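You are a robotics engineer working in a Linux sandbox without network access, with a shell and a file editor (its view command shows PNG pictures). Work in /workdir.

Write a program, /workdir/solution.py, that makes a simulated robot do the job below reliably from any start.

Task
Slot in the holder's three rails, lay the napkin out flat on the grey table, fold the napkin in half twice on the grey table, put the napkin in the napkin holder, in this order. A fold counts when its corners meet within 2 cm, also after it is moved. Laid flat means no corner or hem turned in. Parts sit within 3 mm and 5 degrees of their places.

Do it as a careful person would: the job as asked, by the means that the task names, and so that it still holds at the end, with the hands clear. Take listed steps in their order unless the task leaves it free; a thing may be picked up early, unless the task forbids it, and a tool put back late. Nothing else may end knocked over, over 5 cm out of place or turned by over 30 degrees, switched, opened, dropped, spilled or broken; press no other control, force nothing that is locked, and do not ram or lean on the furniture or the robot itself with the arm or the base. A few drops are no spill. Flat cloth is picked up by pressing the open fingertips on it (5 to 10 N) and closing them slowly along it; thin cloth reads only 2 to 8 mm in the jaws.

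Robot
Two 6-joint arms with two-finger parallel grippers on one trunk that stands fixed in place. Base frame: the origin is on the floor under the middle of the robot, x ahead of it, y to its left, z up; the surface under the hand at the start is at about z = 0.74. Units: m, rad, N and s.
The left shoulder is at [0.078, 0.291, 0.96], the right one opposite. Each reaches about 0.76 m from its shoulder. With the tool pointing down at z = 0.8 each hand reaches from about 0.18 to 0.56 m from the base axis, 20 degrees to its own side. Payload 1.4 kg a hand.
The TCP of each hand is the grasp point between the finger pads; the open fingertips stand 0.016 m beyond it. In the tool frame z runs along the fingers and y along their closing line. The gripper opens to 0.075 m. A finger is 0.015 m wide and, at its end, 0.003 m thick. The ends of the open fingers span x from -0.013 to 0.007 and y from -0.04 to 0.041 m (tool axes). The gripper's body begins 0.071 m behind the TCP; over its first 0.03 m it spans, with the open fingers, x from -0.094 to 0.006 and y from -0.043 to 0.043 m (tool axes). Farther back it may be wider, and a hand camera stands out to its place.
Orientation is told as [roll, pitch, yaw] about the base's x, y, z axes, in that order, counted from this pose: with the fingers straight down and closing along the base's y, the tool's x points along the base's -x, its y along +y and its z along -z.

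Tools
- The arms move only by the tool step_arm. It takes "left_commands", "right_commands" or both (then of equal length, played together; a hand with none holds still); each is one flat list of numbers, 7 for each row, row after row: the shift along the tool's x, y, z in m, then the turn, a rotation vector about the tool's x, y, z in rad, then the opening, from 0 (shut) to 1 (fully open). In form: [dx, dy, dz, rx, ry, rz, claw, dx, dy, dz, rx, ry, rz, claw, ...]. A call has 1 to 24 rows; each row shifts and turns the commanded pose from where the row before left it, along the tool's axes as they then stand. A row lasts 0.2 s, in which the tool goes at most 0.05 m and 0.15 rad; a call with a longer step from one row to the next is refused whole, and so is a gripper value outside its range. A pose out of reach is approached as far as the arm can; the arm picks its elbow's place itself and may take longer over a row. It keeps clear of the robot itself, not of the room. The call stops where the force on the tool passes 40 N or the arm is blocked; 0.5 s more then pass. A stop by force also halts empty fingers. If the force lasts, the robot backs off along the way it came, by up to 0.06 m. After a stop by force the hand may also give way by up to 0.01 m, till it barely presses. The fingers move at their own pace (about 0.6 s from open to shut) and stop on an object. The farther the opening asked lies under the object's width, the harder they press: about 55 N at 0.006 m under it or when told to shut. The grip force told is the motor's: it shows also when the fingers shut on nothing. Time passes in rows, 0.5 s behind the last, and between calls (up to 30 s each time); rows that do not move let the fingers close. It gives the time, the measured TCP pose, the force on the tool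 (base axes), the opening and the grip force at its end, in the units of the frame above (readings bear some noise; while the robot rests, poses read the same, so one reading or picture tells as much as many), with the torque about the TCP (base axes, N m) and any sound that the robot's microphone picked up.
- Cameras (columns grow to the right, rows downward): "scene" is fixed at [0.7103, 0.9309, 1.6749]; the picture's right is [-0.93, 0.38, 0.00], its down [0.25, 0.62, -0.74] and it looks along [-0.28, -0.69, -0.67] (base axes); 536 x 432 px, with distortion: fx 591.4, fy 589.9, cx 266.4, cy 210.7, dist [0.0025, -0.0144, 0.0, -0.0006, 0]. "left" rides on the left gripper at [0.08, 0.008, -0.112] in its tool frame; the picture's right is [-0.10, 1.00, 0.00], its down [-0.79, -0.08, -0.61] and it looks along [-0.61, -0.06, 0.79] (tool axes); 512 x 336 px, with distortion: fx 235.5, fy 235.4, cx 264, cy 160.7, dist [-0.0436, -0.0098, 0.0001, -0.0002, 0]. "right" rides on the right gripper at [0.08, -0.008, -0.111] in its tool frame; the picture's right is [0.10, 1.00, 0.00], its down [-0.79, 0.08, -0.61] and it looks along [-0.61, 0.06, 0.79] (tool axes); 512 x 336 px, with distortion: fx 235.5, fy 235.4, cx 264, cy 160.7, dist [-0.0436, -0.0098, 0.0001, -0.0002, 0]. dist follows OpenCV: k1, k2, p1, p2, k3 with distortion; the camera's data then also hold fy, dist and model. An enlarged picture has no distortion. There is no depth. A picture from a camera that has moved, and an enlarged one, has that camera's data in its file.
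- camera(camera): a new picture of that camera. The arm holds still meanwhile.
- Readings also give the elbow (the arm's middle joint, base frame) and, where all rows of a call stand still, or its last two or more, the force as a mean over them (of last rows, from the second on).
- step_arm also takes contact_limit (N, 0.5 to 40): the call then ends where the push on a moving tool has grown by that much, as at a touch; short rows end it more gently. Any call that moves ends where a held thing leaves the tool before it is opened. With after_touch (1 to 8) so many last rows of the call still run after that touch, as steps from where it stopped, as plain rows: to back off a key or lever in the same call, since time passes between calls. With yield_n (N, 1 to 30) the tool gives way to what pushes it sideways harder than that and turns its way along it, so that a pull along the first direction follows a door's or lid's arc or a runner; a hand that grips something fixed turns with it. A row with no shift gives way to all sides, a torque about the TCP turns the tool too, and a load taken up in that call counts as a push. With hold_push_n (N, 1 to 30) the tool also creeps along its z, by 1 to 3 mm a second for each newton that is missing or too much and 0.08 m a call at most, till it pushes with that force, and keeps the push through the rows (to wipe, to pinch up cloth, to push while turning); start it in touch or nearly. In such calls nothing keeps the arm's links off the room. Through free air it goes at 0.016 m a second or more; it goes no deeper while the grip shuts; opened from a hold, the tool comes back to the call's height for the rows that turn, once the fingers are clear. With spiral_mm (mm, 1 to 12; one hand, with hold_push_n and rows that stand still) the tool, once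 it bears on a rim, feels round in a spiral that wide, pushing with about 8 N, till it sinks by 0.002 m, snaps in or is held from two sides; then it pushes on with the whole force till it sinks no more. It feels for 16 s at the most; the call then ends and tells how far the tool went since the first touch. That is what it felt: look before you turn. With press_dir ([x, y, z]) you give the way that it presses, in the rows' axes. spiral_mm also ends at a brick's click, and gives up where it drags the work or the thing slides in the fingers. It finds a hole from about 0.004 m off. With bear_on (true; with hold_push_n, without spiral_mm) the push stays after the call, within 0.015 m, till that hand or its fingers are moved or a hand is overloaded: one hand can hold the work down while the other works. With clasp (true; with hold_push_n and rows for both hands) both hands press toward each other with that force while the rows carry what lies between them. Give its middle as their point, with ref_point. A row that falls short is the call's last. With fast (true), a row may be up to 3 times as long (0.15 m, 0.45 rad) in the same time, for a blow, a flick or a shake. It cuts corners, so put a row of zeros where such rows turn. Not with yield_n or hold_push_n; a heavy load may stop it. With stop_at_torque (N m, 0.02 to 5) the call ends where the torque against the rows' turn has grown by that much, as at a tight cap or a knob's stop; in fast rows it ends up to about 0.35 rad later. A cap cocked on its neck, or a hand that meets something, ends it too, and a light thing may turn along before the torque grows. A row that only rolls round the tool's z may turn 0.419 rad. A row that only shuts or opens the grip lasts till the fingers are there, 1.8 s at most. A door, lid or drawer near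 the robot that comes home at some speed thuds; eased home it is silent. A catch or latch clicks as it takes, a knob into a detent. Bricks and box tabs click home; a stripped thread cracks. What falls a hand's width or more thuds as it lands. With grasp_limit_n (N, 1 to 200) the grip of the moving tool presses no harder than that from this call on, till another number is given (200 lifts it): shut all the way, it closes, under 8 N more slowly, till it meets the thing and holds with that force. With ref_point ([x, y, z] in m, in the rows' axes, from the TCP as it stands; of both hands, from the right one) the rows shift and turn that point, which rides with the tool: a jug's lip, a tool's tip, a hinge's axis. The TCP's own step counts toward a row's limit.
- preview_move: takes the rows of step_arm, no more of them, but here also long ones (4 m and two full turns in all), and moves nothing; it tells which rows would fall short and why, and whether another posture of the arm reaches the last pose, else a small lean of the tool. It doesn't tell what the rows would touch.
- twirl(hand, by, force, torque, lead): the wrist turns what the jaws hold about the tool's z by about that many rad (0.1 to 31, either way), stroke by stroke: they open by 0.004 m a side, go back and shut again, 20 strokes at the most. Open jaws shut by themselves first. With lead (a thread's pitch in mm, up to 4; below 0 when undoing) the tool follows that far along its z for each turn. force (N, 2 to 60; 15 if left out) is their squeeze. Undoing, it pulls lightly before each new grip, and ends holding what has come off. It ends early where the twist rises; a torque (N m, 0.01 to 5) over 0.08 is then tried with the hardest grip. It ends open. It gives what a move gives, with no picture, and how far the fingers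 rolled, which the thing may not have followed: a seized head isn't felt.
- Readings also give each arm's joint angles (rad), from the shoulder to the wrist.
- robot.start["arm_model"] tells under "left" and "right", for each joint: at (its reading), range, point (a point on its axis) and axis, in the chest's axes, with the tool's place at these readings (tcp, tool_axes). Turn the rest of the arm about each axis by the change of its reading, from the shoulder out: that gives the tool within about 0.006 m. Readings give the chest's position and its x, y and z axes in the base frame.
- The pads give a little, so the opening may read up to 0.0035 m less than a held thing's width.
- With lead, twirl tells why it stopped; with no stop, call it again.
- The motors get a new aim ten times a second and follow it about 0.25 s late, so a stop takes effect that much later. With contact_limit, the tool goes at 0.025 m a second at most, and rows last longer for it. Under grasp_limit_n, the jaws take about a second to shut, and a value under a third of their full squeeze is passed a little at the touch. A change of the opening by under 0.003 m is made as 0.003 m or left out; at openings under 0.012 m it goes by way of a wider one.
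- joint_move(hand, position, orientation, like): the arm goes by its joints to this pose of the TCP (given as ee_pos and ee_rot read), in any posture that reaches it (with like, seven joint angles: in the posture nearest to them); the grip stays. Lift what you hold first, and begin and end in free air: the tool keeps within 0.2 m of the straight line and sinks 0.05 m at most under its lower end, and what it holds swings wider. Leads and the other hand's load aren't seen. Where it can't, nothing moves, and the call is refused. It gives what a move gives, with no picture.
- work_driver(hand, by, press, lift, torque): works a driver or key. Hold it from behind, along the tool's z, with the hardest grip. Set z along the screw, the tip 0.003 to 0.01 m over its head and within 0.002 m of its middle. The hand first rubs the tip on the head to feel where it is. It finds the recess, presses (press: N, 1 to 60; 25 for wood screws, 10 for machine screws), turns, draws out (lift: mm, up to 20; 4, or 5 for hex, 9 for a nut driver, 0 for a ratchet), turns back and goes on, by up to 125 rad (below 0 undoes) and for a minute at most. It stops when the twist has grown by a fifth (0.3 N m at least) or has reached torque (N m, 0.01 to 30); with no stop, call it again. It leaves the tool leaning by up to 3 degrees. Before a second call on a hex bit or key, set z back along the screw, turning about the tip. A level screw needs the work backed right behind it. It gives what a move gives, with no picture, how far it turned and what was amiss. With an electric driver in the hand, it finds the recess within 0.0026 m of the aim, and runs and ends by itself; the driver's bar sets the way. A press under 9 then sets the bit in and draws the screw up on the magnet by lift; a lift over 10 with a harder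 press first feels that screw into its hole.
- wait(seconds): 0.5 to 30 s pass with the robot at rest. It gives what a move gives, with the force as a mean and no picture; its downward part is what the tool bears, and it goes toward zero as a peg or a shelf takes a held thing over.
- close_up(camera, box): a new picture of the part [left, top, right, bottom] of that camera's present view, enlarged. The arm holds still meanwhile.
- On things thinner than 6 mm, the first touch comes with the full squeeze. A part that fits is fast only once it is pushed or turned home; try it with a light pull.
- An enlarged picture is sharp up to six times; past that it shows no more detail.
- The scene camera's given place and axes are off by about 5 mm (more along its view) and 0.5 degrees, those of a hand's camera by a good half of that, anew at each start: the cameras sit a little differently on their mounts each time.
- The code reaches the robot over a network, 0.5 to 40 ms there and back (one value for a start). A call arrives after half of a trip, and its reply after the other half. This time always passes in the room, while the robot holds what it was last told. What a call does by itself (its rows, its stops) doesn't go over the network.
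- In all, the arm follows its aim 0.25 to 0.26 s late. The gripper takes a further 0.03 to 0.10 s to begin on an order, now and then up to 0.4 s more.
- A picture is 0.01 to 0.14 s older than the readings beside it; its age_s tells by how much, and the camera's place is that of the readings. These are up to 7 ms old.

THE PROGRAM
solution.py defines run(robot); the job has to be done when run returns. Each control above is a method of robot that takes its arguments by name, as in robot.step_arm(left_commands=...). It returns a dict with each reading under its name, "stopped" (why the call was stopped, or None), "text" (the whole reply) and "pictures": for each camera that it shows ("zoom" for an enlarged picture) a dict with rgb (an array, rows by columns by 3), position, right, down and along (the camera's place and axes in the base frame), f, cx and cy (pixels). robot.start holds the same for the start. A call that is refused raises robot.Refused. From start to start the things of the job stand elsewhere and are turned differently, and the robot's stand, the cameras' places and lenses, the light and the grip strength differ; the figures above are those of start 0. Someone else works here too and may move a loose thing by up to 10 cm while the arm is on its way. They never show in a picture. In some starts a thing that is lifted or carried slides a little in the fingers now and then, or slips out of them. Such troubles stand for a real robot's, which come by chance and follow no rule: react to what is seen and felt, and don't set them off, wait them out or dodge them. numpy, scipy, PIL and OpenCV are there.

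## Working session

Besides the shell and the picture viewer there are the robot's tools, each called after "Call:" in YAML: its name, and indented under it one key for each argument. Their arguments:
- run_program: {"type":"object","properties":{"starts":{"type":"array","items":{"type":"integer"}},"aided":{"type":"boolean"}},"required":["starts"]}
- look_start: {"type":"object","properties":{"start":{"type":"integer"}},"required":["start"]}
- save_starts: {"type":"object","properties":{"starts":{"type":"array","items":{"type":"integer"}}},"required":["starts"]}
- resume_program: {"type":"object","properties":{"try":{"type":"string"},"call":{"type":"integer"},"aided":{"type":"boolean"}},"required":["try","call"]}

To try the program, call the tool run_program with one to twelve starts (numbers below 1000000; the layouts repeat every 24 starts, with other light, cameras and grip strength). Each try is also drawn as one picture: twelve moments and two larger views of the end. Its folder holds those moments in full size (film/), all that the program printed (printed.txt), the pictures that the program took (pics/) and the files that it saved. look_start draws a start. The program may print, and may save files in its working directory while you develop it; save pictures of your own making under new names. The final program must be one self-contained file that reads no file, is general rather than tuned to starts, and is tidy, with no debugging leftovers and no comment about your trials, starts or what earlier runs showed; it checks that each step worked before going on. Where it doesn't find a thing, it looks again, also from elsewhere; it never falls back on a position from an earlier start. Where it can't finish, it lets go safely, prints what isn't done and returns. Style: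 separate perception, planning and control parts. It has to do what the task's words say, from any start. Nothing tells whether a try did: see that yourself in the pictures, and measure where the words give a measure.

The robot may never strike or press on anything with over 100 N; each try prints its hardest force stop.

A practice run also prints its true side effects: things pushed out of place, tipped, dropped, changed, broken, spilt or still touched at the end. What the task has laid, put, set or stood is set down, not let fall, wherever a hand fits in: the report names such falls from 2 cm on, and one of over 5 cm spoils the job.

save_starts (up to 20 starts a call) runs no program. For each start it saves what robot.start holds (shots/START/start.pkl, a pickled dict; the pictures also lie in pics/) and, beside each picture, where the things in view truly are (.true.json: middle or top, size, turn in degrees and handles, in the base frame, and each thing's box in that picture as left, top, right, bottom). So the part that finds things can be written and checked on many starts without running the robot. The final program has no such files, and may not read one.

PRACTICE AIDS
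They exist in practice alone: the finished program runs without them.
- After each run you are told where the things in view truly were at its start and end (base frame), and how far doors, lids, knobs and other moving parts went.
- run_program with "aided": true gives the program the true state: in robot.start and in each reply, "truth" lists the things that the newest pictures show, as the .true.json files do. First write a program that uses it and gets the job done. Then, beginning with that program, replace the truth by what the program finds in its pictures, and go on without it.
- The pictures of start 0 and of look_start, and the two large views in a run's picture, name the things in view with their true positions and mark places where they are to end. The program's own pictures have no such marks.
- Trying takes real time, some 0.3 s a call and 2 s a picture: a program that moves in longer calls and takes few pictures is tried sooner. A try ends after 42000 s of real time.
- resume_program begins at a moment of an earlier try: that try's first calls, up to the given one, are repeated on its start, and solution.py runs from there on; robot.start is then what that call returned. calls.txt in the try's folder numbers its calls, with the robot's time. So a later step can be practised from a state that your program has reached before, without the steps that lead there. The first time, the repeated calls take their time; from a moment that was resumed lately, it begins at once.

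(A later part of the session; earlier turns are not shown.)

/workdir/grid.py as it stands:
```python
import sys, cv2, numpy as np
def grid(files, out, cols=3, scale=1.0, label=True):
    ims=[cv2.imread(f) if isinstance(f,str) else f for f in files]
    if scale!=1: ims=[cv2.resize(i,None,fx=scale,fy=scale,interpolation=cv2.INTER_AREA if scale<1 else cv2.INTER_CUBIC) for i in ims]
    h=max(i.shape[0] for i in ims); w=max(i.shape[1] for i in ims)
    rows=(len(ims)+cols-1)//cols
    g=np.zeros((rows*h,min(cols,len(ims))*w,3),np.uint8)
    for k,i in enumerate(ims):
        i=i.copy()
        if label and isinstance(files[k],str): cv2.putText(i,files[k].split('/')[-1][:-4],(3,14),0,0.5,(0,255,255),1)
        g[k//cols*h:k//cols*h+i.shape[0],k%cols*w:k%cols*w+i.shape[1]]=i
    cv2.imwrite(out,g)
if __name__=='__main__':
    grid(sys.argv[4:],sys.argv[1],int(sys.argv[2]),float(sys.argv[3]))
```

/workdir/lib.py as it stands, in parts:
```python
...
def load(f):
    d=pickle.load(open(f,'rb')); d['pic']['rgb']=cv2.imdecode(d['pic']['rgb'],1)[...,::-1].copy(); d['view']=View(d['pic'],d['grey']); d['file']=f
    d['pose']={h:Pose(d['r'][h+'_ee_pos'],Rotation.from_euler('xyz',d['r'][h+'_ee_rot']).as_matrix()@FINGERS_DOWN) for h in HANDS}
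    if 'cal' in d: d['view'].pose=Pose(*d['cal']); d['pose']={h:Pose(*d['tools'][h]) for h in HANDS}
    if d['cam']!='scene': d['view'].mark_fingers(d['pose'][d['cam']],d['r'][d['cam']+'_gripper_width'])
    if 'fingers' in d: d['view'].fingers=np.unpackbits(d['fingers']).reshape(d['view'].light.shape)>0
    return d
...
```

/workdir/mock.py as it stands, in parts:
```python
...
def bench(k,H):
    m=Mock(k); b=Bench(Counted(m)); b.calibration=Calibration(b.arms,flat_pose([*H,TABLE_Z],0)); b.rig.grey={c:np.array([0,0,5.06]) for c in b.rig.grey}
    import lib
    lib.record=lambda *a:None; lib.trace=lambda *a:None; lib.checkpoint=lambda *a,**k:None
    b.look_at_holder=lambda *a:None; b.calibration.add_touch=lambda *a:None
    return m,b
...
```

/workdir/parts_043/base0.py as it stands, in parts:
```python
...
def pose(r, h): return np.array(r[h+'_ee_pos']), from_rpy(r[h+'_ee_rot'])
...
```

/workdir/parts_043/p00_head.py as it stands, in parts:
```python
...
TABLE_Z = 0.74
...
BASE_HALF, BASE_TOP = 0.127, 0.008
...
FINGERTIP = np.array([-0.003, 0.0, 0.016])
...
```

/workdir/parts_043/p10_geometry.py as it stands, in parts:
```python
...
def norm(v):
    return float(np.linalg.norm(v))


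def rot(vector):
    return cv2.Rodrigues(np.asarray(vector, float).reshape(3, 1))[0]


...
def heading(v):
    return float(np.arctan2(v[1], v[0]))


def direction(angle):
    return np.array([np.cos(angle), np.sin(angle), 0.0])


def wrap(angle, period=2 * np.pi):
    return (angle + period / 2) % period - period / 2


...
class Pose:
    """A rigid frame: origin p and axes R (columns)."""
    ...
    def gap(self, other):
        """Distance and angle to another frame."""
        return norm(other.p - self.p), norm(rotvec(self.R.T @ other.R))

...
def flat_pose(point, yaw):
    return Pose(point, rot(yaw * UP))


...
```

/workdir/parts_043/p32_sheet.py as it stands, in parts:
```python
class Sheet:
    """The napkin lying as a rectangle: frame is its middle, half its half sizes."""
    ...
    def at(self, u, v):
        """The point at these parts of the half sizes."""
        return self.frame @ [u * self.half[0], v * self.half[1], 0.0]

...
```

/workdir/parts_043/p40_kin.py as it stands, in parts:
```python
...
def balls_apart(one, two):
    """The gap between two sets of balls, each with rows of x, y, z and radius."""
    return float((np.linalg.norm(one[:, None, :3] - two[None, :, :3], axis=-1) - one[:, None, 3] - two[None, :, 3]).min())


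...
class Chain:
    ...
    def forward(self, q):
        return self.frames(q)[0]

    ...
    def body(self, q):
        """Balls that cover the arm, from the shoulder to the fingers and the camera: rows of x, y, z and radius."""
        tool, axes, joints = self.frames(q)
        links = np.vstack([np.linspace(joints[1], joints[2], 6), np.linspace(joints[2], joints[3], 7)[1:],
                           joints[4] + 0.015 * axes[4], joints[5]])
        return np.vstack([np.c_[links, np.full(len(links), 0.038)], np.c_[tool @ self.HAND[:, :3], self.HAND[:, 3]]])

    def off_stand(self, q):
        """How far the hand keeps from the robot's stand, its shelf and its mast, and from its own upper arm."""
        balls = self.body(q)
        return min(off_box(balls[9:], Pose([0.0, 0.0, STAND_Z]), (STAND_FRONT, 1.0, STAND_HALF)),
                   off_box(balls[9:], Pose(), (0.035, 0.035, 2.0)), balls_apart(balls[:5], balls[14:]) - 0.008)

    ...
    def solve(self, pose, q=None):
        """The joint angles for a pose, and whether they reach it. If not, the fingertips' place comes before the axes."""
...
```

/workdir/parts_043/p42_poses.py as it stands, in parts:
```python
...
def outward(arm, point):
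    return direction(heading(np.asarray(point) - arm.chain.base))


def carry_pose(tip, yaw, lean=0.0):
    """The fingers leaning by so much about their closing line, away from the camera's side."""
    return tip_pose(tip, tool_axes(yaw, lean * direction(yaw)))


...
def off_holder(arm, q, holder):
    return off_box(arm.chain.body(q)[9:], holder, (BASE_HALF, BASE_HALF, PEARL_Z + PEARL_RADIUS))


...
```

```bash
cd /workdir && cat parts/p40* && cat mock.py && cat t26.py && cat fz.py zc.py st.py && ls runs | tail -30
```

```text
# =============================================================================
# Planning: what the arms can reach
# =============================================================================

def balls_apart(one, two):
    """The gap between two sets of balls, each with rows of x, y, z and radius."""
    return float((np.linalg.norm(one[:, None, :3] - two[None, :, :3], axis=-1) - one[:, None, 3] - two[None, :, 3]).min())


def off_box(balls, frame, half):
    """How far balls keep from a box, given by the pose of its middle and its half sizes."""
    return float((np.linalg.norm(np.maximum(np.abs(frame.inverse() @ balls[:, :3]) - half, 0), axis=1) - balls[:, 3]).min())


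class Chain:
    """One arm's kinematics, from the robot's arm model. Works on the six joints that move."""

    MOVING = [0, 1, 3, 4, 5, 6]
    MARGIN = np.array([0.05, 0.06, 0.05, 0.05, 0.05, 0.08])
    LEAST_BEND = 0.25
    HAND = np.array([[-0.044, 0, -0.125, 0.036], [0.085, 0, -0.122, 0.018], [0.03, 0, -0.122, 0.018],
                     [-0.003, 0, -0.005, 0.022], [-0.012, 0, -0.045, 0.032]]
                    + [[x, y, -0.085, 0.024] for x in (-0.074, -0.016) for y in (-0.026, 0.026)])

    def __init__(self, model, chest):
        self.zero = np.array(model["at"])[self.MOVING]
        self.points = chest @ np.array(model["point"])[self.MOVING]
        self.axes = np.array([unit(a) for a in np.array(model["axis"])[self.MOVING]]) @ chest.R.T
        self.tool = chest @ Pose(model["tcp"], Rotation.from_matrix(np.array(model["tool_axes"]).T).as_matrix())
        self.low, self.high = (np.array(model["range"])[self.MOVING].T + [self.MARGIN, -self.MARGIN])
        upper, fore = unit(self.points[2] - self.points[1]), unit(self.points[3] - self.points[2])
        self.low[2] = self.zero[2] - np.arccos(upper @ fore) + self.LEAST_BEND
        self.base = self.points[0]

    def frames(self, q):
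        """The tool's pose, and each joint's axis and a point on it."""
        R, p, axes, points = np.eye(3), np.zeros(3), [], []
        for axis, point, angle in zip(self.axes, self.points, q - self.zero):
            axes.append(R @ axis)
            points.append(R @ point + p)
            R = R @ rot(axis * angle)
            p = points[-1] - R @ point
        return Pose(p, R) @ self.tool, np.array(axes), np.array(points)

    def forward(self, q):
        return self.frames(q)[0]

    def jacobian(self, q, point=(0.0, 0.0, 0.0)):
        """The tool's pose, and how the joints shift this point of it and turn it."""
        tool, axes, points = self.frames(q)
        return tool, np.vstack([np.cross(axes, tool @ point - points).T, axes.T])

    def body(self, q):
        """Balls that cover the arm, from the shoulder to the fingers and the camera: rows of x, y, z and radius."""
        tool, axes, joints = self.frames(q)
        links = np.vstack([np.linspace(joints[1], joints[2], 6), np.linspace(joints[2], joints[3], 7)[1:],
                           joints[4] + 0.015 * axes[4], joints[5]])
        return np.vstack([np.c_[links, np.full(len(links), 0.038)], np.c_[tool @ self.HAND[:, :3], self.HAND[:, 3]]])

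    def off_stand(self, q):
        """How far the hand keeps from the robot's stand, its shelf and its mast, and from its own upper arm."""
        balls = self.body(q)
        return min(off_box(balls[9:], Pose([0.0, 0.0, STAND_Z]), (STAND_FRONT, 1.0, STAND_HALF)),
                   off_box(balls[9:], Pose(), (0.035, 0.035, 2.0)), balls_apart(balls[:5], balls[14:]) - 0.008)

    def offset_by(self, offsets):
        """This chain for joints that truly stand so much beyond their readings."""
        other = copy.copy(self)
        other.zero = self.zero - offsets
        return other

    def solve(self, pose, q=None):
        """The joint angles for a pose, and whether they reach it. If not, the fingertips' place comes before the axes."""
        watch()  #DEV
        tip = pose @ FINGERTIP
        if q is None:
            side, out = self.axes[0, 2], heading(pose @ [-0.044, 0, -0.166] - self.base)
            roll = wrap(heading(pose.R[:, 1]) - np.pi / 2 - out)
            q = np.array([side * out, 0.5, 1.6, 0.8, np.pi / 2, -side * roll])
        q = np.clip(q, self.low, self.high)
        aim = pose.R
        for count in range(34):
            tool, slopes = self.jacobian(q, FINGERTIP)
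            aim = tool.R if count == 28 else aim
            error = np.r_[tip - tool @ FINGERTIP, rotvec(aim @ tool.R.T)]
            if norm(error) < 1e-4:
                break
            weights = np.r_[[1.0] * 3, [0.1 if count < 4 else 0.03] * 3]
            slopes, pull, free = slopes * weights[:, None], error * weights, np.ones(6, bool)
            for _ in range(3):
                step = np.linalg.solve((slopes * free).T @ (slopes * free) + 5e-5 * np.eye(6), (slopes * free).T @ pull)
                stuck = (q <= self.low) & (step < 0) | (q >= self.high) & (step > 0)
                if not stuck.any():
                    break
                free &= ~stuck
            room = np.where(step > 0, self.high - q, q - self.low) + 1e-4
            step *= min(1.0, (np.minimum(room + (room < 2e-4), 0.4) / np.maximum(np.abs(step), 1e-9)).min())
            q = np.clip(q + step * (0.5 if 10 < count < 28 else 1.0), self.low, self.high)
        return q, norm(error[:3]) < 1e-3 and norm(rotvec(pose.R @ tool.R.T)) < 4e-3

    def nearest(self, pose):
        """The reachable pose that is nearest to this one."""
        return self.forward(self.solve(pose)[0])

    def reaches(self, pose):
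        return self.solve(pose)[1]
from lib import *
class Mock:
    class Refused(Exception): pass
    def __init__(s,k):
        s.start,_=shot(k); s.arms={h:Arm(h,s.start) for h in HANDS}; s.q={h:a.motors for h,a in s.arms.items()}; s.cmd={h:a.pose for h,a in s.arms.items()}; s.w={h:.075 for h in HANDS}; s.t=0; s.poly=None; s.mingap=1; s.minstand=1
    def reply(s):
        r=dict(s.start); r.update(time_s=s.t,stopped=None,text='')
        for h in HANDS: r[h+'_joint angles']=np.insert(s.q[h],2,0).tolist(); r[h+'_gripper_width']=max(s.w[h],.0025); r[h+'_gripper_force']=50.*(s.w[h]==0)
        return r
    def step_arm(s,left_commands=None,right_commands=None,**kw):
        rows={h:np.reshape(c,(-1,7)) for h,c in zip(HANDS,(left_commands,right_commands)) if c is not None}
        for i in range(len(next(iter(rows.values())))):
            for h,R in rows.items():
                r=R[i]; assert norm(r[:3])<=.05 and norm(r[3:6])<=.15 and 0<=r[6]<=1,r
                s.cmd[h]=s.cmd[h]@Pose(r[:3],rot(r[3:6])); q=s.arms[h].told.solve(s.cmd[h],s.q[h])[0]
                s.q[h]=q-np.clip(q-s.q[h],Arm.BEHIND,Arm.AHEAD); s.w[h]=r[6]*.075
            s.t+=.2; s.mingap=min(s.mingap,arms_apart({s.arms[h]:s.q[h] for h in HANDS})); s.minstand=min([s.minstand]+[s.arms[h].told.off_stand(s.q[h]) for h in HANDS])
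        s.t+=.5; return s.reply()
    def draw(s,pic):
        v=View(pic,np.zeros(3)); im=np.full(pic['rgb'].shape,150,np.uint8)
        if s.poly is not None:
            P=np.vstack([np.linspace(a,b,20) for a,b in zip(s.poly,np.roll(s.poly,-1,0))]); cv2.fillPoly(im,[(v.project(P)*16).astype(np.int32)],(150,70,130),cv2.LINE_AA,4)
        pic['rgb']=im; return pic
    def camera(s,camera):
        pic=dict(s.start['pictures'][camera])
        if camera in HANDS:
            c=s.arms[camera].told.forward(s.q[camera])@s.arms[camera].told_mount; pic.update(position=c.p,right=c.R[:,0],down=c.R[:,1],along=c.R[:,2])
        return dict(pictures={camera:s.draw(pic)})
    def close_up(s,camera,box):
        pic=s.camera(camera)['pictures'][camera]; H,W=pic['rgb'].shape[:2]; l,t,r,b=box; assert 0<=l<r<=W and 0<=t<b<=H,box
        z=min(W/(r-l),H/(b-t)); pic.update(f=pic['f']*z,fy=pic['f']*z,cx=(pic['cx']-(l+r)/2)*z+W/2,cy=(pic['cy']-(t+b)/2)*z+H/2,dist=np.zeros(5))
        return dict(pictures={'zoom':s.draw(pic)})
def bench(k,H):
    m=Mock(k); b=Bench(Counted(m)); b.calibration=Calibration(b.arms,flat_pose([*H,TABLE_Z],0)); b.rig.grey={c:np.array([0,0,5.06]) for c in b.rig.grey}
    import lib
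    lib.record=lambda *a:None; lib.trace=lambda *a:None; lib.checkpoint=lambda *a,**k:None
    b.look_at_holder=lambda *a:None; b.calibration.add_touch=lambda *a:None
    return m,b
def rect(frame,half): return np.array([frame@[u*half[0],v*half[1],0] for u,v in((-1,-1),(1,-1),(1,1),(-1,1))])
if __name__=='__main__':
  for H in ((.54,.255),(.49,.105),(.44,.155)):
    m,b=bench(0,H); sp=Spreader(b); m.poly=rect(flat_pose(sp.place(.39,0),0),SPREAD); b.rest(b.arms)
    do=sp.flatten
    def do2(e,p): m.poly=rect(flat_pose(sp.place(list(e.values())[0][0]-.145*p[0],0),0),SPREAD); do(e,p)
    sp.flatten=do2
    for x in (.555,.225):
        n=b.survey(sp.place(.435,0)); print(sp.try_once(n,[(sp.place(x,0)+[0,s*.165,0],5) for s in (-1,1)],False),m.t,m.mingap,m.minstand)
    sp.try_once(n,[],True); m.poly=rect(flat_pose(sp.place(.44,0),0),SPREAD)
    sheet=sp.lay_flat(); f=Folder(b); lay=f.lay; halves=[HALVED[::-1],QUARTERED,QUARTERED]
    def lay2(arms,crease,*a,**k): lay(arms,crease,*a,**k); m.poly=rect(crease@Pose([.082,0,0]),halves.pop(0))
    f.lay=lay2; q=f.fold_twice(sheet); print(m.t,m.mingap,m.minstand); print(f.put_in_holder(q),m.t,m.mingap,m.minstand); stand_clear(b)
exec(open('t20.py').read().split('for H in')[0])
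for H in ((.49,.105),(.54,.155),(.44,.155),(.54,.305)):
    holder=flat_pose([*H,TABLE_Z],0); yc=H[1]-.18-.165
    p1=plan_line({L:np.array([.44,yc+.147,TABLE_Z]),R:np.array([.44,yc-.147,TABLE_Z])},holder)
    for yaw in (-.45,-.6,-.8):
      for x in (.42,.44):
        ey=.165*np.cos(yaw)-.0825*np.sin(yaw); ex=.0825*np.cos(yaw)-.165*np.sin(yaw); y=min(H[1]-.15-ey,-.1)
        half=flat_pose([x,y,TABLE_Z],yaw); crease=half@Pose([-.0825,0,0]); n=[]
        for d in ((0,0,0),(.02,0,0),(0,.02,0),(0,-.02,0),(0,0,.1),(.02,-.02,.1)):
            h=flat_pose(half.p+[d[0],d[1],0],yaw+d[2]); p=plan_line({L:h@[-.0625,0,0],R:h@[.0425,0,0]},holder); n.append('/'.join(f'{np.arccos(-q.R[2,2])*10:.0f}' for q in p.values()) if p else '-')
            if d==(0,0,0): p2=p
        print(H,yaw,x,round(y,3),'F1',check(p1,crease,.028,holder).round(3) if p1 else None,'minx',round(x-ex,3),'F2',*n, check(p2,flat_pose([.34,min(H[1]-.27,-.05),TABLE_Z],0),.037,holder).round(3) if p2 else '')
# python fz.py runglobs tags cols scale : scene zooms after the flat checkpoint
from lib import *
import re
ims=[]; os.system('rm -f view/a.png')
for run in sum([sorted(glob.glob('runs/'+g)) for g in sys.argv[1].split(',')],[]):
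    s=open(run+'/log.txt').read(); s=s[max(0,s.find('CHECKPOINT flat')):]
    for n,t in eval("[m for m in re.findall(r'  pic (\\d+) \\w+ (\\S+)',s) if m[1] in sys.argv[2].split(',')][%s]"%(sys.argv[5] if len(sys.argv)>5 else ':')):
        d=pickle.load(open(f'{run}/rec/{int(n):03d}.pkl','rb')); im=cv2.imdecode(d['pic']['rgb'],1); sc=float(sys.argv[4])
        im=cv2.resize(im,None,fx=sc,fy=sc,interpolation=cv2.INTER_AREA); text(im,f"{run.split('start')[-1]}:{n} {t}"); ims.append(im)
grid(ims,'view/a.png',int(sys.argv[3])); print(len(ims))
# python3 zc.py runglobs tag cols cell [rounds a-b]: scene zooms drawn on the table plan, with true corners
from lib import *
os.system('rm -f view/a.png'); ims=[]; cols=int(sys.argv[3]); cell=float(sys.argv[4]); R=float(sys.argv[6]) if len(sys.argv)>6 else .22
for run in sorted(sum([glob.glob('runs/'+g) for g in sys.argv[1].split(',')],[])):
    fs=[f for f in sorted(glob.glob(run+'/rec/*.pkl')) if any(pickle.load(open(f,'rb'))['tag'].startswith(t) for t in sys.argv[2].split(','))]
    for k,f in eval(f'list(enumerate(fs))[{sys.argv[5] if len(sys.argv)>5 else ":"}]'):
        d=load(f); v=d['view']; T=[t for t in (d['truth'] or []) if t['name']=='napkin']; n=Napkin([Sight(v)]) if not T else None
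        c=np.array(T[0]['centre']) if T else n.centre if n.found else v.on_level(v.size/2,TABLE_Z); ch=Chart(c-R,c+R,cell); px=v.project(ch.points(TABLE_Z+.001))
        im=np.dstack([v.sample(v.rgb[...,j],px) for j in (2,1,0)]); im=np.clip(im*(165/np.exp(v.grey[2])),0,255).astype(np.uint8)
        if T:
            for p in np.array(T[0]['own_corners']): dots(im,ch.index(v.on_level(v.project(p),TABLE_Z))[::-1],(0,255,0),1,1.6)
        im=im[::-1,::-1].copy(); text(im,f"{run.split('start')[-1]}:{k} {T[0]['lies_open'] if T else ''}"); ims.append(im)
grid(ims,'view/a.png',cols); print(len(ims))
import sys,glob,re
for d in sorted(glob.glob('runs/'+sys.argv[1])):
    out=[]; real=''
    for l in open(d+'/log.txt'):
        if l.startswith('    t='): real=l.split()[1][5:]
        elif l.startswith('NAPKIN check'): out.append(' >'+re.search(r'open (\S+)',l)[1][1:]+' |')
        elif l.startswith('NAPKIN z-let'): out.append(' let'+re.search(r'open (\S+)',l)[1][1:])
        elif l.startswith('GRIPS'): out.append(' '+l.split()[-1].replace('away','A').replace('toward','T'))
        elif l.startswith(('TOW','SHORT','TAKE','FIX','TIDY')): out.append(' '+l.split()[0])
        elif l.startswith(('FOLD1','FOLD2','PUT','DONE','HALT','FOLD no','ERROR','watchdog')): out.append(' '+re.sub(r'\.? +',' ',l.strip())[:50])
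        elif 'TEXT' in l and 'left the tool' not in l:
            w=' !'+('body' if 'body' in l else 'other' if 'other arm' in l else 'blocked' if 'blocked' in l else 'force' if 'force' in l else 'sound' if 'sound' in l or 'thud' in l else 'joint')
            if out[-1:]!=[w]: out.append(w)
    print(d.split('start')[-1]+':',''.join(out),f'[{real}]')
039_start72
039_start79
039_start92
043_start1002
043_start1038
043_start25
043_start40
043_start45
043_start50
043_start58
043_start62
043_start67
043_start72
043_start79
043_start92
044_start1002
044_start1038
044_start25
044_start40
044_start45
044_start50
044_start67
044_start72
044_start79
044_start92
045_start40
046_start40
047_start67
048_start40
049_start40
```

```bash
cd /workdir && grep -h -E "^NAPKIN|^FOLD|^PUT|^SHEET" runs/044_start79/log.txt | tail -22; grep -h -E "^NAPKIN|^FOLD|^PUT|^SHEET" runs/044_start1038/log.txt | tail -18; python3 - <<'E'
import pickle,glob
f=sorted(glob.glob('/workdir/runs/044_start79/rec/*.pkl'))[-1]
d=pickle.load(open(f,'rb'))
for t in d['truth']: 
    if 'napkin' in t['name']: print(t)
E
cat lib.py; python3 st.py '044_start*'
```

```text
NAPKIN z-pinched open 0.89 top 0.766 [[600, 48, 743], [644, -286, 741], [358, -323, 741], [304, 5, 745]] sides [299. 337. 288. 332.]
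NAPKIN z-lifted open 0.15 top 0.932 [[623, -65, 761], [462, -361, 773], [454, -353, 772], [615, -63, 754]] sides [ 11. 337.  11. 332.]
NAPKIN z-laid open 0.51 top 0.761 [[587, -26, 741], [431, -323, 742], [427, -316, 741], [585, -28, 741]] sides [  3. 335.   8. 328.]
NAPKIN check2 open 0.52 top 0.744 [[588, -26, 741], [431, -323, 742], [427, -316, 741], [586, -28, 741]] sides [  3. 336.   8. 329.]
SHEET [ 432. -131.] 1.08 [335. 168.] corners [1. 2. 2. 2.] rim [3. 3. 2. 1. 1.] unseen 0
NAPKIN surveyed open 0.52 top 0.744 [[588, -26, 741], [431, -323, 742], [427, -316, 741], [586, -28, 741]] sides [  3. 336.   8. 329.]
FOLD1 xy gaps [  3.   8. 329. 332. 333. 336.]
FOLD {'left': [0.377, -0.105, 0.74, -0.49, 0.6], 'right': [0.455, -0.16, 0.74, -0.49, 0.3]}
NAPKIN z-pinched open 0.37 top 0.795 [[557, -82, 741], [424, -277, 742], [412, -289, 741], [556, -83, 741]] sides [  1. 236.  17. 251.]
NAPKIN z-lifted open 0.1 top 0.96 [[577, -158, 794], [511, -147, 807], [545, -169, 798], [575, -147, 788]] sides [13. 68. 41. 39.]
NAPKIN z-laid open 0.21 top 0.822 [[489, -174, 742], [426, -140, 741], [473, -186, 741], [482, -171, 742]] sides [ 8. 72. 66. 18.]
NAPKIN check4 open 0.27 top 0.789 [[490, -172, 742], [426, -141, 741], [475, -186, 741], [484, -170, 741]] sides [ 6. 71. 67. 18.]
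SHEET [404. -79.] -0.08 [179. 166.] corners [11. 13.  2. 42.] rim [34. 31. 27. 21. 19.] unseen 0
NAPKIN surveyed open 0.27 top 0.789 [[490, -172, 742], [426, -141, 741], [475, -186, 741], [484, -170, 741]] sides [ 6. 71. 67. 18.]
FOLD2 xy gaps [ 6. 18. 21. 65. 67. 71.]
NAPKIN z-taken open 0.23 top 0.799 [[491, -165, 742], [428, -143, 741], [481, -182, 741], [489, -165, 741]] sides [ 2. 67. 66. 19.]
NAPKIN z-lifted open 0.09 top 0.989 [[569, 137, 813], [526, 134, 867], [529, 130, 812], [548, 164, 813]] sides [34. 69. 55. 39.]
NAPKIN z-laid open 0.23 top 0.8 [[508, 146, 750], [440, 139, 749], [510, 130, 749], [505, 152, 750]] sides [ 7. 68. 71. 23.]
NAPKIN check4 open 0.26 top 0.782 [[510, 146, 750], [440, 139, 749], [509, 130, 749], [507, 152, 750]] sides [ 7. 70. 70. 22.]
SHEET [422. 220.] -0.01 [171. 167.] corners [ 4.  6.  0. 22.] rim [16. 12. 10.  9.  8.] unseen 0
NAPKIN surveyed open 0.26 top 0.782 [[510, 146, 750], [440, 139, 749], [509, 130, 749], [507, 152, 750]] sides [ 7. 70. 70. 22.]
PUT xy gaps [ 7. 16. 22. 68. 70. 70.]
SHEET [ 427. -225.] 1.03 [329. 164.] corners [0. 4. 2. 2.] rim [2. 2. 2. 2. 2.] unseen 0
NAPKIN surveyed open 0.51 top 0.757 [[579, -133, 745], [413, -414, 747], [408, -414, 742], [549, -118, 741]] sides [ 34. 326.   7. 328.]
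FOLD1 xy gaps [  5.  34. 326. 326. 328. 329.]
FOLD {'left': [0.373, -0.205, 0.74, -0.54, 0.6], 'right': [0.454, -0.255, 0.74, -0.54, 0.3]}
NAPKIN z-pinched open 0.42 top 0.78 [[563, -161, 744], [436, -385, 749], [427, -392, 741], [535, -140, 741]] sides [ 35. 258.  14. 274.]
NAPKIN z-lifted open 0.08 top 0.932 [[581, -234, 775], [536, -254, 767], [551, -243, 748], [559, -226, 770]] sides [24. 50. 27. 29.]
NAPKIN z-laid open 0.24 top 0.776 [[510, -252, 745], [503, -263, 741], [471, -242, 741], [508, -216, 745]] sides [36. 14. 38. 45.]
NAPKIN check4 open 0.26 top 0.76 [[511, -248, 749], [503, -262, 741], [471, -242, 741], [508, -213, 745]] sides [35. 18. 38. 47.]
SHEET [ 435. -164.] -0.03 [165. 165.] corners [ 1.  8.  4. 13.] rim [8. 6. 6. 5. 5.] unseen 0
NAPKIN surveyed open 0.26 top 0.76 [[511, -248, 749], [503, -262, 741], [471, -242, 741], [508, -213, 745]] sides [35. 18. 38. 47.]
FOLD2 xy gaps [16. 35. 38. 40. 47. 49.]
NAPKIN z-taken open 0.23 top 0.781 [[525, -256, 755], [527, -273, 741], [494, -253, 741], [530, -224, 748]] sides [33. 22. 39. 47.]
NAPKIN z-lifted open 0.09 top 0.974 [[626, 51, 823], [577, 85, 775], [581, 77, 785], [610, 71, 810]] sides [29. 77. 13. 39.]
NAPKIN z-laid open 0.22 top 0.78 [[560, 31, 768], [551, 70, 749], [560, 46, 749], [573, 67, 764]] sides [38. 44. 26. 29.]
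NAPKIN check4 open 0.23 top 0.782 [[550, 32, 768], [551, 70, 749], [559, 46, 749], [566, 67, 763]] sides [39. 42. 25. 26.]
SHEET [500. 107.] 0.06 [177. 149.] corners [ 9. 36. nan  7.] rim [30. 24. 22. 16. 13.] unseen 1
NAPKIN surveyed open 0.23 top 0.782 [[550, 32, 768], [551, 70, 749], [559, 46, 749], [566, 67, 763]] sides [39. 42. 25. 26.]
PUT xy gaps [15. 17. 22. 25. 38. 38.]
{'name': 'napkin', 'centre': [0.42, 0.208, 0.758], 'corners': [[0.344, 0.281, 0.759], [0.331, 0.136, 0.762], [0.509, 0.13, 0.749], [0.51, 0.295, 0.749]], 'top_z': 0.782, 'own_corners': [[0.51, 0.146, 0.75], [0.44, 0.139, 0.749], [0.509, 0.13, 0.749], [0.507, 0.152, 0.75]], 'lies_open': 0.26}
{'name': 'napkin holder', 'top': [0.44, 0.206, 0.748], 'size': [0.208, 0.208], 'yaw': -90.0}
{'name': 'napkin holder', 'centre': [0.44, 0.206, 0.766], 'size': [0.254, 0.254, 0.052], 'yaw': -90.0, 'tilt': 0, 'foot_top_z': [0.74, 0.792]}
import glob,pickle,json,sys,time,os
src=''.join(open(f).read() for f in sorted(glob.glob('/workdir/parts/p[0-9]*.py')))
exec(compile(src,'all_parts','exec'))
from grid import grid
np.set_printoptions(precision=4, suppress=True, linewidth=170)
def big(v,s=1): return cv2.resize(v.rgb[...,::-1].copy(),None,fx=s,fy=s,interpolation=cv2.INTER_CUBIC)
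def dots(im,P,col,s=1,r=1):
    for p in np.reshape(P,(-1,2)): cv2.circle(im,tuple((((p+.5)*s-.5)*16).astype(int)),int(r*16),col,-1,cv2.LINE_AA,4)
def text(im,t,y=14): cv2.putText(im,t,(3,y),0,0.5,(0,0,0),3); cv2.putText(im,t,(3,y),0,0.5,(0,255,255),1)
def load(f):
    d=pickle.load(open(f,'rb')); d['pic']['rgb']=cv2.imdecode(d['pic']['rgb'],1)[...,::-1].copy(); d['view']=View(d['pic'],d['grey']); d['file']=f
    d['pose']={h:Pose(d['r'][h+'_ee_pos'],Rotation.from_euler('xyz',d['r'][h+'_ee_rot']).as_matrix()@FINGERS_DOWN) for h in HANDS}
    if 'cal' in d: d['view'].pose=Pose(*d['cal']); d['pose']={h:Pose(*d['tools'][h]) for h in HANDS}
    if d['cam']!='scene': d['view'].mark_fingers(d['pose'][d['cam']],d['r'][d['cam']+'_gripper_width'])
    if 'fingers' in d: d['view'].fingers=np.unpackbits(d['fingers']).reshape(d['view'].light.shape)>0
    return d
def recs(run): return [load(f) for f in sorted(glob.glob(f'/workdir/runs/{run}/rec/*.pkl'))]
def shot(k):
    return pickle.load(open(f'/workdir/shots/{k}/start.pkl','rb')), json.load(open(f'/workdir/shots/{k}/pics/000_scene.true.json'))['things']
1002:  >.37 | T50:0.4 let.84 FIX let.85 FIX >.86 | A66:0.4 let.78 FIX let.87 FIX >.88 | T50:0.1 let.89 FIX let.89 FIX >.89 | T50:0.4 let.85 FIX let.88 FIX >.87 | T50:0.4 TOW >.32 | T66:0.1 >.23 | A50:0.4 HALT the napkin is not laid out flat [882]
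1038:  >.32 | T50:0.4 let.93 FIX let.98 FIX !body >.98 | !body >.51 | FOLD1 xy gaps [ 5 34 326 326 328 329.] !other >.26 | FOLD2 xy gaps [16 35 38 40 47 49.] >.23 | PUT xy gaps [15 17 22 25 38 38.] DONE True [610]
25:  >.33 | A50:0.1 let.34 FIX let.35 FIX >.36 | T50:0.1 >.52 | A50:0.1 >.67 | T50:0.1 >.69 | T50:0.1 TOW >.32 | A50:0.1 let.4 FIX let.42 FIX >.43 | T50:0.4 !other let.39 FIX !other let.41 FIX HALT the napkin is not laid out flat [950]
40:  >.36 | A66:0.4 >.51 | T66:0.4 >.58 | A66:0.4 let.65 FIX let.66 FIX >.65 | T66:0.1 >.7 | A66:0.1 let.8 FIX let.83 FIX >.83 | T66:0.1 let.76 FIX let.75 FIX >.75 | A66:0.1 let.68 FIX let.71 FIX HALT the napkin is not laid out flat [897]
45:  >.34 | A66:0.1 let.47 FIX let.52 FIX >.52 | T66:0.4 >.66 | T66:0.4 let.48 FIX let.52 FIX >.54 | A50:0.4 let.82 FIX let.85 FIX >.87 | T66:0.4 >.85 | A50:0.1 >.91 | T66:0.4 let.77 FIX let.81 FIX HALT the napkin is not laid out flat [992]
50:  >.32 | A66:0.1 let.79 FIX let.8 FIX >.8 | T66:0.4 let.93 FIX let.98 FIX >.98 | A66:0.1 let.86 FIX let.9 FIX >.9 | T50:0.1 let.89 FIX let.94 FIX >.94 | A50:0.1 let.82 FIX let.83 FIX >.82 | T50:0.4 let.85 FIX let.87 FIX >.87 | A50:0.1 let.86 FIX let.88 FIX HALT the napkin is not laid out flat [948]
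67:  >.33 | A66:0.4 let.53 FIX let.52 FIX >.52 | T66:0.1 !other !joint let.76 FIX !other let.76 FIX !other >.76 | A66:0.1 let.65 FIX let.68 FIX >.68 | T50:0.1 let.73 FIX !other let.76 FIX >.77 | A66:0.4 let.79 FIX let.79 FIX >.79 | T66:0.1 let.66 FIX !other let.66 FIX !other >.66 | A50:0.4 HALT the napkin is not laid out flat [964]
72:  >.37 | T50:0.4 let.35 FIX !other let.37 FIX >.4 | A66:0.4 >.75 | T66:0.4 >.8 | A66:0.1 >.84 | T66:0.1 let.86 FIX let.87 FIX >.88 | A50:0.4 let.89 FIX let.93 FIX >.93 | T66:0.4 HALT the napkin is not laid out flat [821]
79:  >.34 | T50:0.1 let.84 FIX let.88 FIX >.88 | A50:0.4 let.0 FIX let.0 FIX >.0 | !body >.52 | FOLD1 xy gaps [ 3 8 329 332 333 336.] !joint >.27 | FOLD2 xy gaps [ 6 18 21 65 67 71.] >.26 | PUT xy gaps [ 7 16 22 68 70 70.] DONE True [750]
92:  >.35 | T50:0.1 let.68 FIX !other let.77 FIX !other >.77 | A66:0.4 let.8 FIX let.82 FIX >.83 | T66:0.4 let.86 FIX let.94 FIX >.94 | A66:0.1 let.8 FIX let.88 FIX >.87 | T50:0.1 let.91 FIX let.92 FIX >.94 | A50:0.4 let.89 FIX let.89 FIX >.89 | T66:0.4 let.86 FIX let.91 FIX HALT the napkin is not laid out flat [1056]
```

```bash
cd /workdir && python3 fz.py 044_start79,044_start1038 z-lifted,z-laid,z-check 5 0.6
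```

```text
18
```

View /workdir/view/a.png

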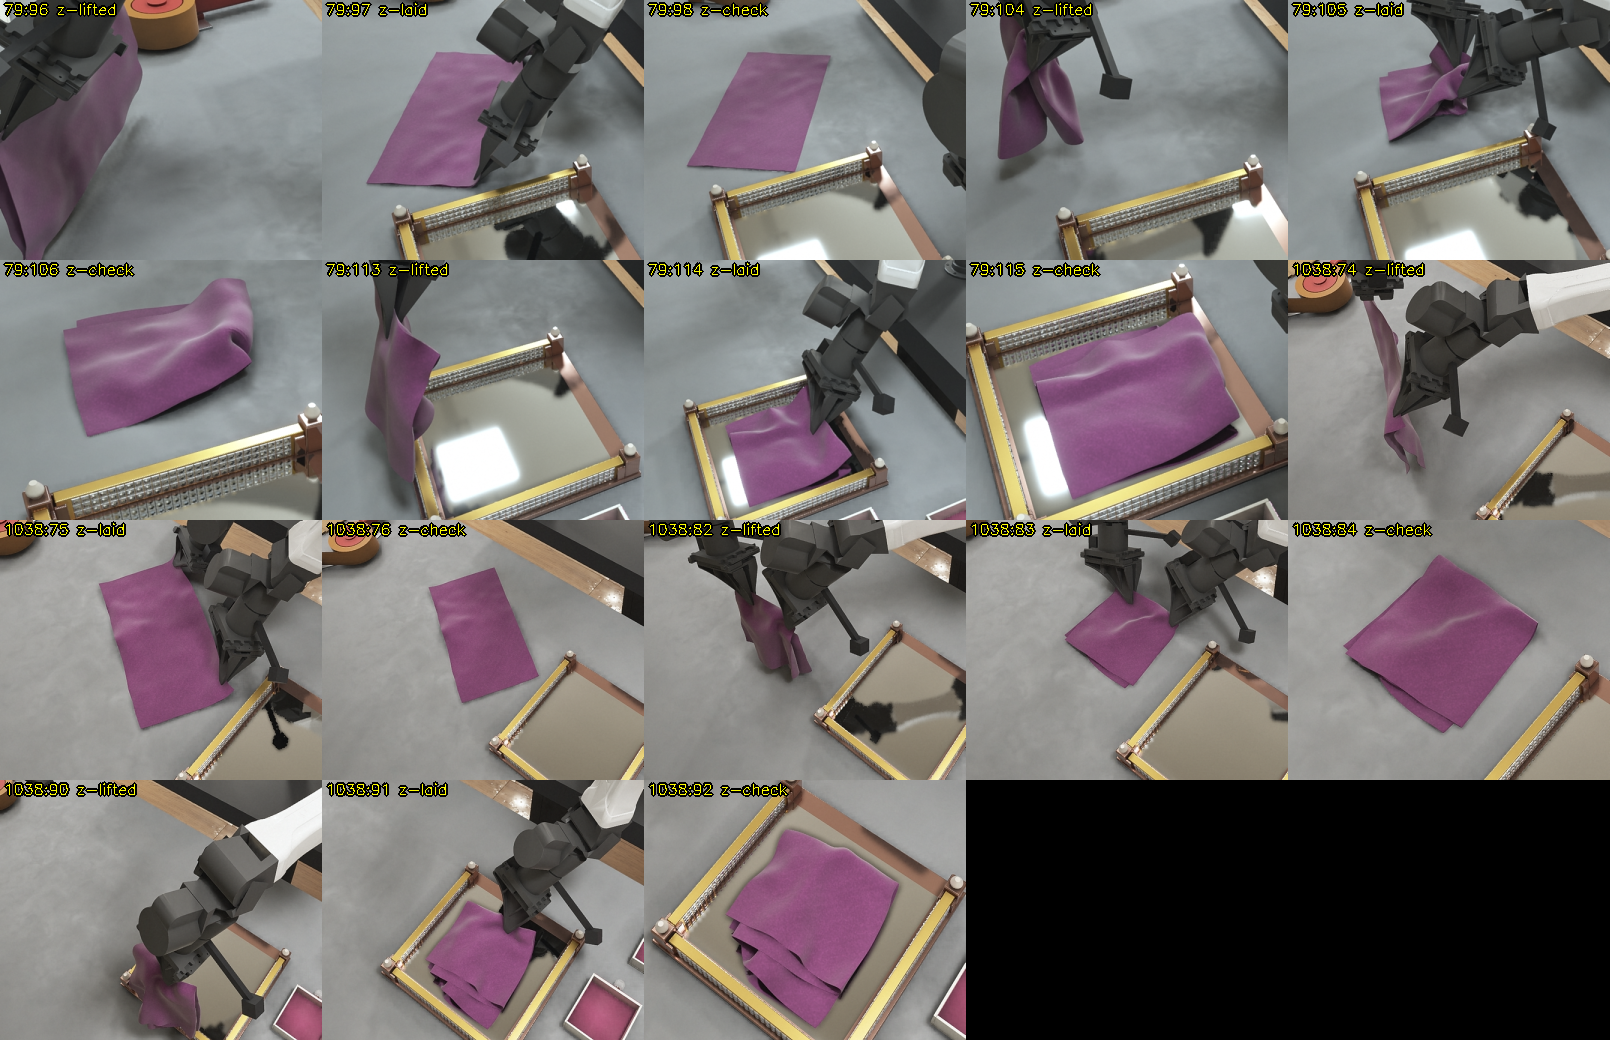

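```bash
cd /workdir && cat > t27.py <<'E'
from mock import *
m,b=bench(0,(.49,.155)); L,R=b.rig.left,b.rig.right
def one(arm,pose,holder):
    q,ok=arm.chain.solve(pose); c=arm.chain; B=c.body(q)
    if ok: j=np.minimum(q-c.low,c.high-q); j[2]=(j[2]+.25)**2*.06/.15-.025; reach=.15*j.min()
    else: g=c.forward(q).gap(pose); reach=-.15*g[1]-norm(c.forward(q)@FINGERTIP-pose@FINGERTIP)
    low=np.delete(B[14:],[3,4],0); 
    return np.array([reach,c.off_stand(q)-.018,off_holder(arm,q,holder)+.003,(low[:,2]-low[:,3]).min()-TABLE_Z-.01]),B
def place(yaw,H,x,half=(.0825,.165),clear=.025):
    for y in np.arange(0.0,-.4,-.005):
        s=Sheet(flat_pose([x,y,TABLE_Z],yaw),half); P=np.array([s.at(u,v) for u,v in s.RIM])
        if (np.abs(P[:,:2]-H).max(1)>BASE_HALF+clear).all(): return s
def pinch2(s,holder,ins=(.018,.022)):
    out={}
    for sw in (0,1):
        pts=dict(zip((L,R)[::1-2*sw],(s.at(-1,0)+ins[0]*s.frame.R[:,0],s.at(1,0)-ins[1]*s.frame.R[:,0]))); d=pts[R]-pts[L]
        if d[1]>.05: continue
        opts={}
        for arm in (L,R):
            for f in (0,1):
                yaw=heading(d*arm.side)+np.pi*f
                if abs(wrap(yaw-heading(outward(arm,pts[arm]))))>2.3: opts[arm,f]=[]; continue
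                opts[arm,f]=[(l,)+one(arm,carry_pose(pts[arm],yaw,l*(1-2*f)),holder) for l in np.arange(0,.75,.1)]
        for fl in (0,1):
            for fr in (0,1):
                c=[(min(a[1].min(),c[1].min(),balls_apart(a[2],c[2])-.025),a[0],c[0]) for a in opts[L,fl] for c in opts[R,fr]]
                if c: out[f'{"LR"[sw]}{"oi"[fl]}{"oi"[fr]}']=max(c)
    return out
if __name__=='__main__':
  for H in ((.49,.105),(.54,.155)):
    holder=flat_pose([*H,TABLE_Z],0); print(H)
    for yaw in np.arange(-1.5,1.6,.25):
        ex=.0825*abs(np.cos(yaw))+.165*abs(np.sin(yaw)); best={}
        for dx in (0,.03,.06,.1):
            s=place(yaw,H,H[0]-.29+ex+dx)
            for k,v in pinch2(s,holder).items():
                if v[0]>best.get(k,(-.012,))[0]: best[k]=v+tuple(s.frame.p[:2])
        print(f'{yaw:5.2f}',*[f'{k} m={v[0]*1000:.0f} l={v[1]:.1f}/{v[2]:.1f} @{v[3]:.2f},{v[4]:.2f};' for k,v in best.items()])
E
time python3 t27.py
```

```text
  cal chi 0.0 err [0. 0. 0.]
  cal chi 0.0 err [0. 0. 0.]
(0.49, 0.105)
-1.50 Loo m=21 l=0.3/0.7 @0.37,-0.14; Loi m=20 l=0.3/0.5 @0.43,-0.14;
-1.25 Loo m=23 l=0.6/0.4 @0.38,-0.18; Loi m=31 l=0.6/0.4 @0.38,-0.18;
-1.00 Loo m=0 l=0.7/0.1 @0.38,-0.21; Loi m=31 l=0.6/0.4 @0.41,-0.21;
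-0.75 Loi m=31 l=0.6/0.4 @0.40,-0.23;
-0.50 Loi m=24 l=0.6/0.3 @0.41,-0.24;
-0.25 Loi m=11 l=0.7/0.2 @0.42,-0.23;
 0.00 Lii m=-5 l=0.5/0.2 @0.38,-0.21;
 0.25
 0.50
 0.75
 1.00 Roo m=5 l=0.5/0.7 @0.38,-0.17; Rio m=4 l=0.2/0.7 @0.38,-0.17;
 1.25 Roo m=23 l=0.4/0.6 @0.38,-0.14; Roi m=21 l=0.4/0.5 @0.38,-0.14; Rio m=5 l=0.2/0.7 @0.41,-0.15; Rii m=5 l=0.2/0.6 @0.41,-0.15;
 1.50 Roo m=20 l=0.3/0.7 @0.43,-0.14; Roi m=20 l=0.3/0.5 @0.43,-0.14;
(0.54, 0.155)
-1.50 Loo m=21 l=0.3/0.7 @0.48,-0.10; Loi m=21 l=0.3/0.5 @0.42,-0.10;
-1.25 Loo m=33 l=0.6/0.5 @0.43,-0.13; Loi m=31 l=0.6/0.4 @0.43,-0.13;
-1.00 Loo m=8 l=0.7/0.2 @0.43,-0.16; Loi m=31 l=0.6/0.4 @0.43,-0.16;
-0.75 Loi m=24 l=0.6/0.3 @0.42,-0.18;
-0.50 Loi m=19 l=0.7/0.2 @0.43,-0.18;
-0.25 Loi m=7 l=0.7/0.2 @0.43,-0.18;
 0.00 Loi m=4 l=0.7/0.1 @0.43,-0.17; Lii m=6 l=0.5/0.3 @0.39,-0.17;
 0.25 Lii m=-9 l=0.6/0.1 @0.40,-0.18;
 0.50
 0.75
 1.00 Roo m=-3 l=0.6/0.7 @0.43,-0.12; Rio m=-4 l=0.2/0.7 @0.43,-0.12;
 1.25 Roo m=23 l=0.4/0.6 @0.43,-0.10; Roi m=2 l=0.5/0.6 @0.46,-0.10; Rio m=12 l=0.2/0.7 @0.43,-0.10; Rii m=2 l=0.3/0.6 @0.46,-0.10;
 1.50 Roo m=15 l=0.3/0.7 @0.42,-0.09; Roi m=15 l=0.3/0.5 @0.42,-0.09; Rio m=0 l=0.3/0.7 @0.52,-0.09; Rii m=0 l=0.3/0.6 @0.52,-0.09;
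real	0m13.358s
user	0m13.437s
sys	0m0.044s
```

```bash
cd /workdir && cat > t28.py <<'E'
from t27 import *
def lay_margin(holds,crease,bite,width,holder,tilts=(0,.3,.6,.9),end_tilt=.5,run=.23,turn=0.,verbose=False):
    free=.164-bite; out=[]; H=holder.p[:2]
    for back,h,ts in ((run,free+.03,tilts),(run-.125,free-.02,tilts),(0,.012,(end_tilt,)),(-bite-.005,.02,(end_tilt,end_tilt-.3))):
        a=turn*max(back,0)/run; base=crease@flat_pose([bite,0,0],0)@flat_pose(back*direction(a/2),a); best=[]
        for t in ts:
            f=base@Pose([0,0,h],rot([0,-t,0])); r=[one(arm,f@hold,holder) for arm,hold in holds.items()]
            v=np.r_[r[0][0],r[1][0],balls_apart(r[0][1],r[1][1])-.025]; best.append((v.min(),t,v.argmin()))
        reach=max(0,free-h) if back<.12 else 0
        P=np.array([base@[u,v,0] for u in (0,reach) for v in np.linspace(-width/2,width/2,12)]); cl=np.abs(P[:,:2]-H).max(1).min()-BASE_HALF
        out.append(min(max(best),(cl,0,9)))
    return min(out),out
if __name__=='__main__':
  for H in ((.49,.105),(.54,.155),(.44,.155),(.54,.255)):
    holder=flat_pose([*H,TABLE_Z],0); print(H)
    for yaw in (-.6,-.8,-1.):
      for turn in (0,-yaw/2):
        ex=.0825*abs(np.cos(yaw))+.165*abs(np.sin(yaw)); res=[]
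        for x in (.41,.43,.45):
          if x<H[0]-.29+ex-.005: continue
          for cl in (.025,.05,.08):
            s=place(yaw,H,x,clear=cl)
            for ll in (0,.3):
              for fr,lr in ((0,0),(0,.3)):
                holds={L:carry_pose([0,.147,0],-np.pi/2,ll),R:carry_pose([0,-.147,0],np.pi/2-np.pi*fr,lr)}
                res.append((lay_margin(holds,s.frame@Pose([-.082,0,0]),.028,.33,holder,turn=turn)[0],*s.frame.p[:2].round(3),ll,fr,lr))
        r=max(res); print('  F1',yaw,turn,f'm={r[0][0]*1000:.0f} t={r[0][1]} why={r[0][2]}',*r[1:])
    for yaw in (-.3,0,.3,.6,.8):
        res=[]
        for x in (.3,.33,.36):
          for y in H[1]-np.array([.23,.26,.3,.34,.38,.42]):
            for ll,lr in ((.6,.35),):
                holds={L:carry_pose([0,.0645,0],-np.pi/2,ll),R:carry_pose([0,-.0605,0],-np.pi/2,-lr)}
                res.append((lay_margin(holds,flat_pose([x,y,TABLE_Z],yaw),.037,.165,holder,run=.22)[0],x,round(y,3),ll,lr))
        r=max(res); print('  F2',yaw,f'm={r[0][0]*1000:.0f} t={r[0][1]} why={r[0][2]}',*r[1:])
E
time python3 t28.py
```

```text
  cal chi 0.0 err [0. 0. 0.]
  cal chi 0.0 err [0. 0. 0.]
(0.49, 0.105)
  F1 -0.6 0 m=-39 t=0.9 why=0 0.41 -0.23 0.3 0 0.3
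  F1 -0.6 0.3 m=-7 t=0.5 why=5 0.41 -0.23 0.3 0 0
  F1 -0.8 0 m=-83 t=0.9 why=0 0.41 -0.225 0.3 0 0.3
  F1 -0.8 0.4 m=-13 t=0.5 why=5 0.41 -0.225 0.3 0 0
  F1 -1.0 0 m=-98 t=0.9 why=0 0.41 -0.21 0 0 0.3
  F1 -1.0 0.5 m=-15 t=0.9 why=0 0.41 -0.21 0.3 0 0
  F2 -0.3 m=2 t=0.5 why=2 0.36 -0.155 0.6 0.35
  F2 0 m=17 t=0.5 why=4 0.3 -0.235 0.6 0.35
  F2 0.3 m=27 t=0.5 why=7 0.33 -0.275 0.6 0.35
  F2 0.6 m=27 t=0.5 why=7 0.36 -0.275 0.6 0.35
  F2 0.8 m=-3 t=0.2 why=1 0.36 -0.275 0.6 0.35
(0.54, 0.155)
  F1 -0.6 0 m=-9 t=0.9 why=0 0.41 -0.18 0.3 0 0
  F1 -0.6 0.3 m=6 t=0.5 why=2 0.43 -0.18 0.3 0 0
  F1 -0.8 0 m=-53 t=0.9 why=0 0.43 -0.175 0 0 0.3
  F1 -0.8 0.4 m=-7 t=0.5 why=5 0.43 -0.175 0.3 0 0
  F1 -1.0 0 m=-77 t=0.9 why=0 0.43 -0.16 0 0 0.3
  F1 -1.0 0.5 m=-12 t=0.5 why=5 0.43 -0.16 0.3 0 0
  F2 -0.3 m=5 t=0.5 why=4 0.33 -0.185 0.6 0.35
  F2 0 m=27 t=0.5 why=7 0.36 -0.185 0.6 0.35
  F2 0.3 m=27 t=0.5 why=7 0.33 -0.265 0.6 0.35
  F2 0.6 m=27 t=0.5 why=7 0.36 -0.265 0.6 0.35
  F2 0.8 m=-3 t=0.2 why=1 0.36 -0.265 0.6 0.35
(0.44, 0.155)
  F1 -0.6 0 m=-9 t=0.9 why=0 0.41 -0.18 0.3 0 0
  F1 -0.6 0.3 m=6 t=0.5 why=2 0.43 -0.18 0.3 0 0
  F1 -0.8 0 m=-34 t=0.9 why=0 0.41 -0.175 0 0 0
  F1 -0.8 0.4 m=-7 t=0.5 why=5 0.43 -0.175 0.3 0 0
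  F1 -1.0 0 m=-48 t=0.9 why=0 0.41 -0.16 0 0 0.3
  F1 -1.0 0.5 m=-12 t=0.5 why=5 0.43 -0.16 0.3 0 0
  F2 -0.3 m=4 t=0.5 why=2 0.33 -0.185 0.6 0.35
  F2 0 m=24 t=0.5 why=4 0.33 -0.225 0.6 0.35
  F2 0.3 m=27 t=0.5 why=7 0.33 -0.265 0.6 0.35
  F2 0.6 m=27 t=0.5 why=7 0.36 -0.265 0.6 0.35
  F2 0.8 m=-3 t=0.2 why=1 0.36 -0.265 0.6 0.35
(0.54, 0.255)
  F1 -0.6 0 m=9 t=0.5 why=5 0.43 -0.08 0 0 0
  F1 -0.6 0.3 m=25 t=0.9 why=0 0.45 -0.135 0.3 0 0
  F1 -0.8 0 m=-7 t=0.9 why=0 0.45 -0.075 0 0 0
  F1 -0.8 0.4 m=8 t=0.5 why=5 0.45 -0.075 0 0 0
  F1 -1.0 0 m=-14 t=0.9 why=0 0.43 -0.085 0 0 0
  F1 -1.0 0.5 m=-4 t=0.2 why=0 0.45 -0.115 0 0 0
  F2 -0.3 m=4 t=0.5 why=4 0.33 -0.165 0.6 0.35
  F2 0 m=26 t=0.5 why=4 0.36 -0.165 0.6 0.35
  F2 0.3 m=27 t=0.5 why=7 0.36 -0.165 0.6 0.35
  F2 0.6 m=27 t=0.5 why=7 0.36 -0.165 0.6 0.35
  F2 0.8 m=-3 t=0.2 why=1 0.36 -0.165 0.6 0.35
real	1m2.743s
user	1m2.886s
sys	0m0.052s
```

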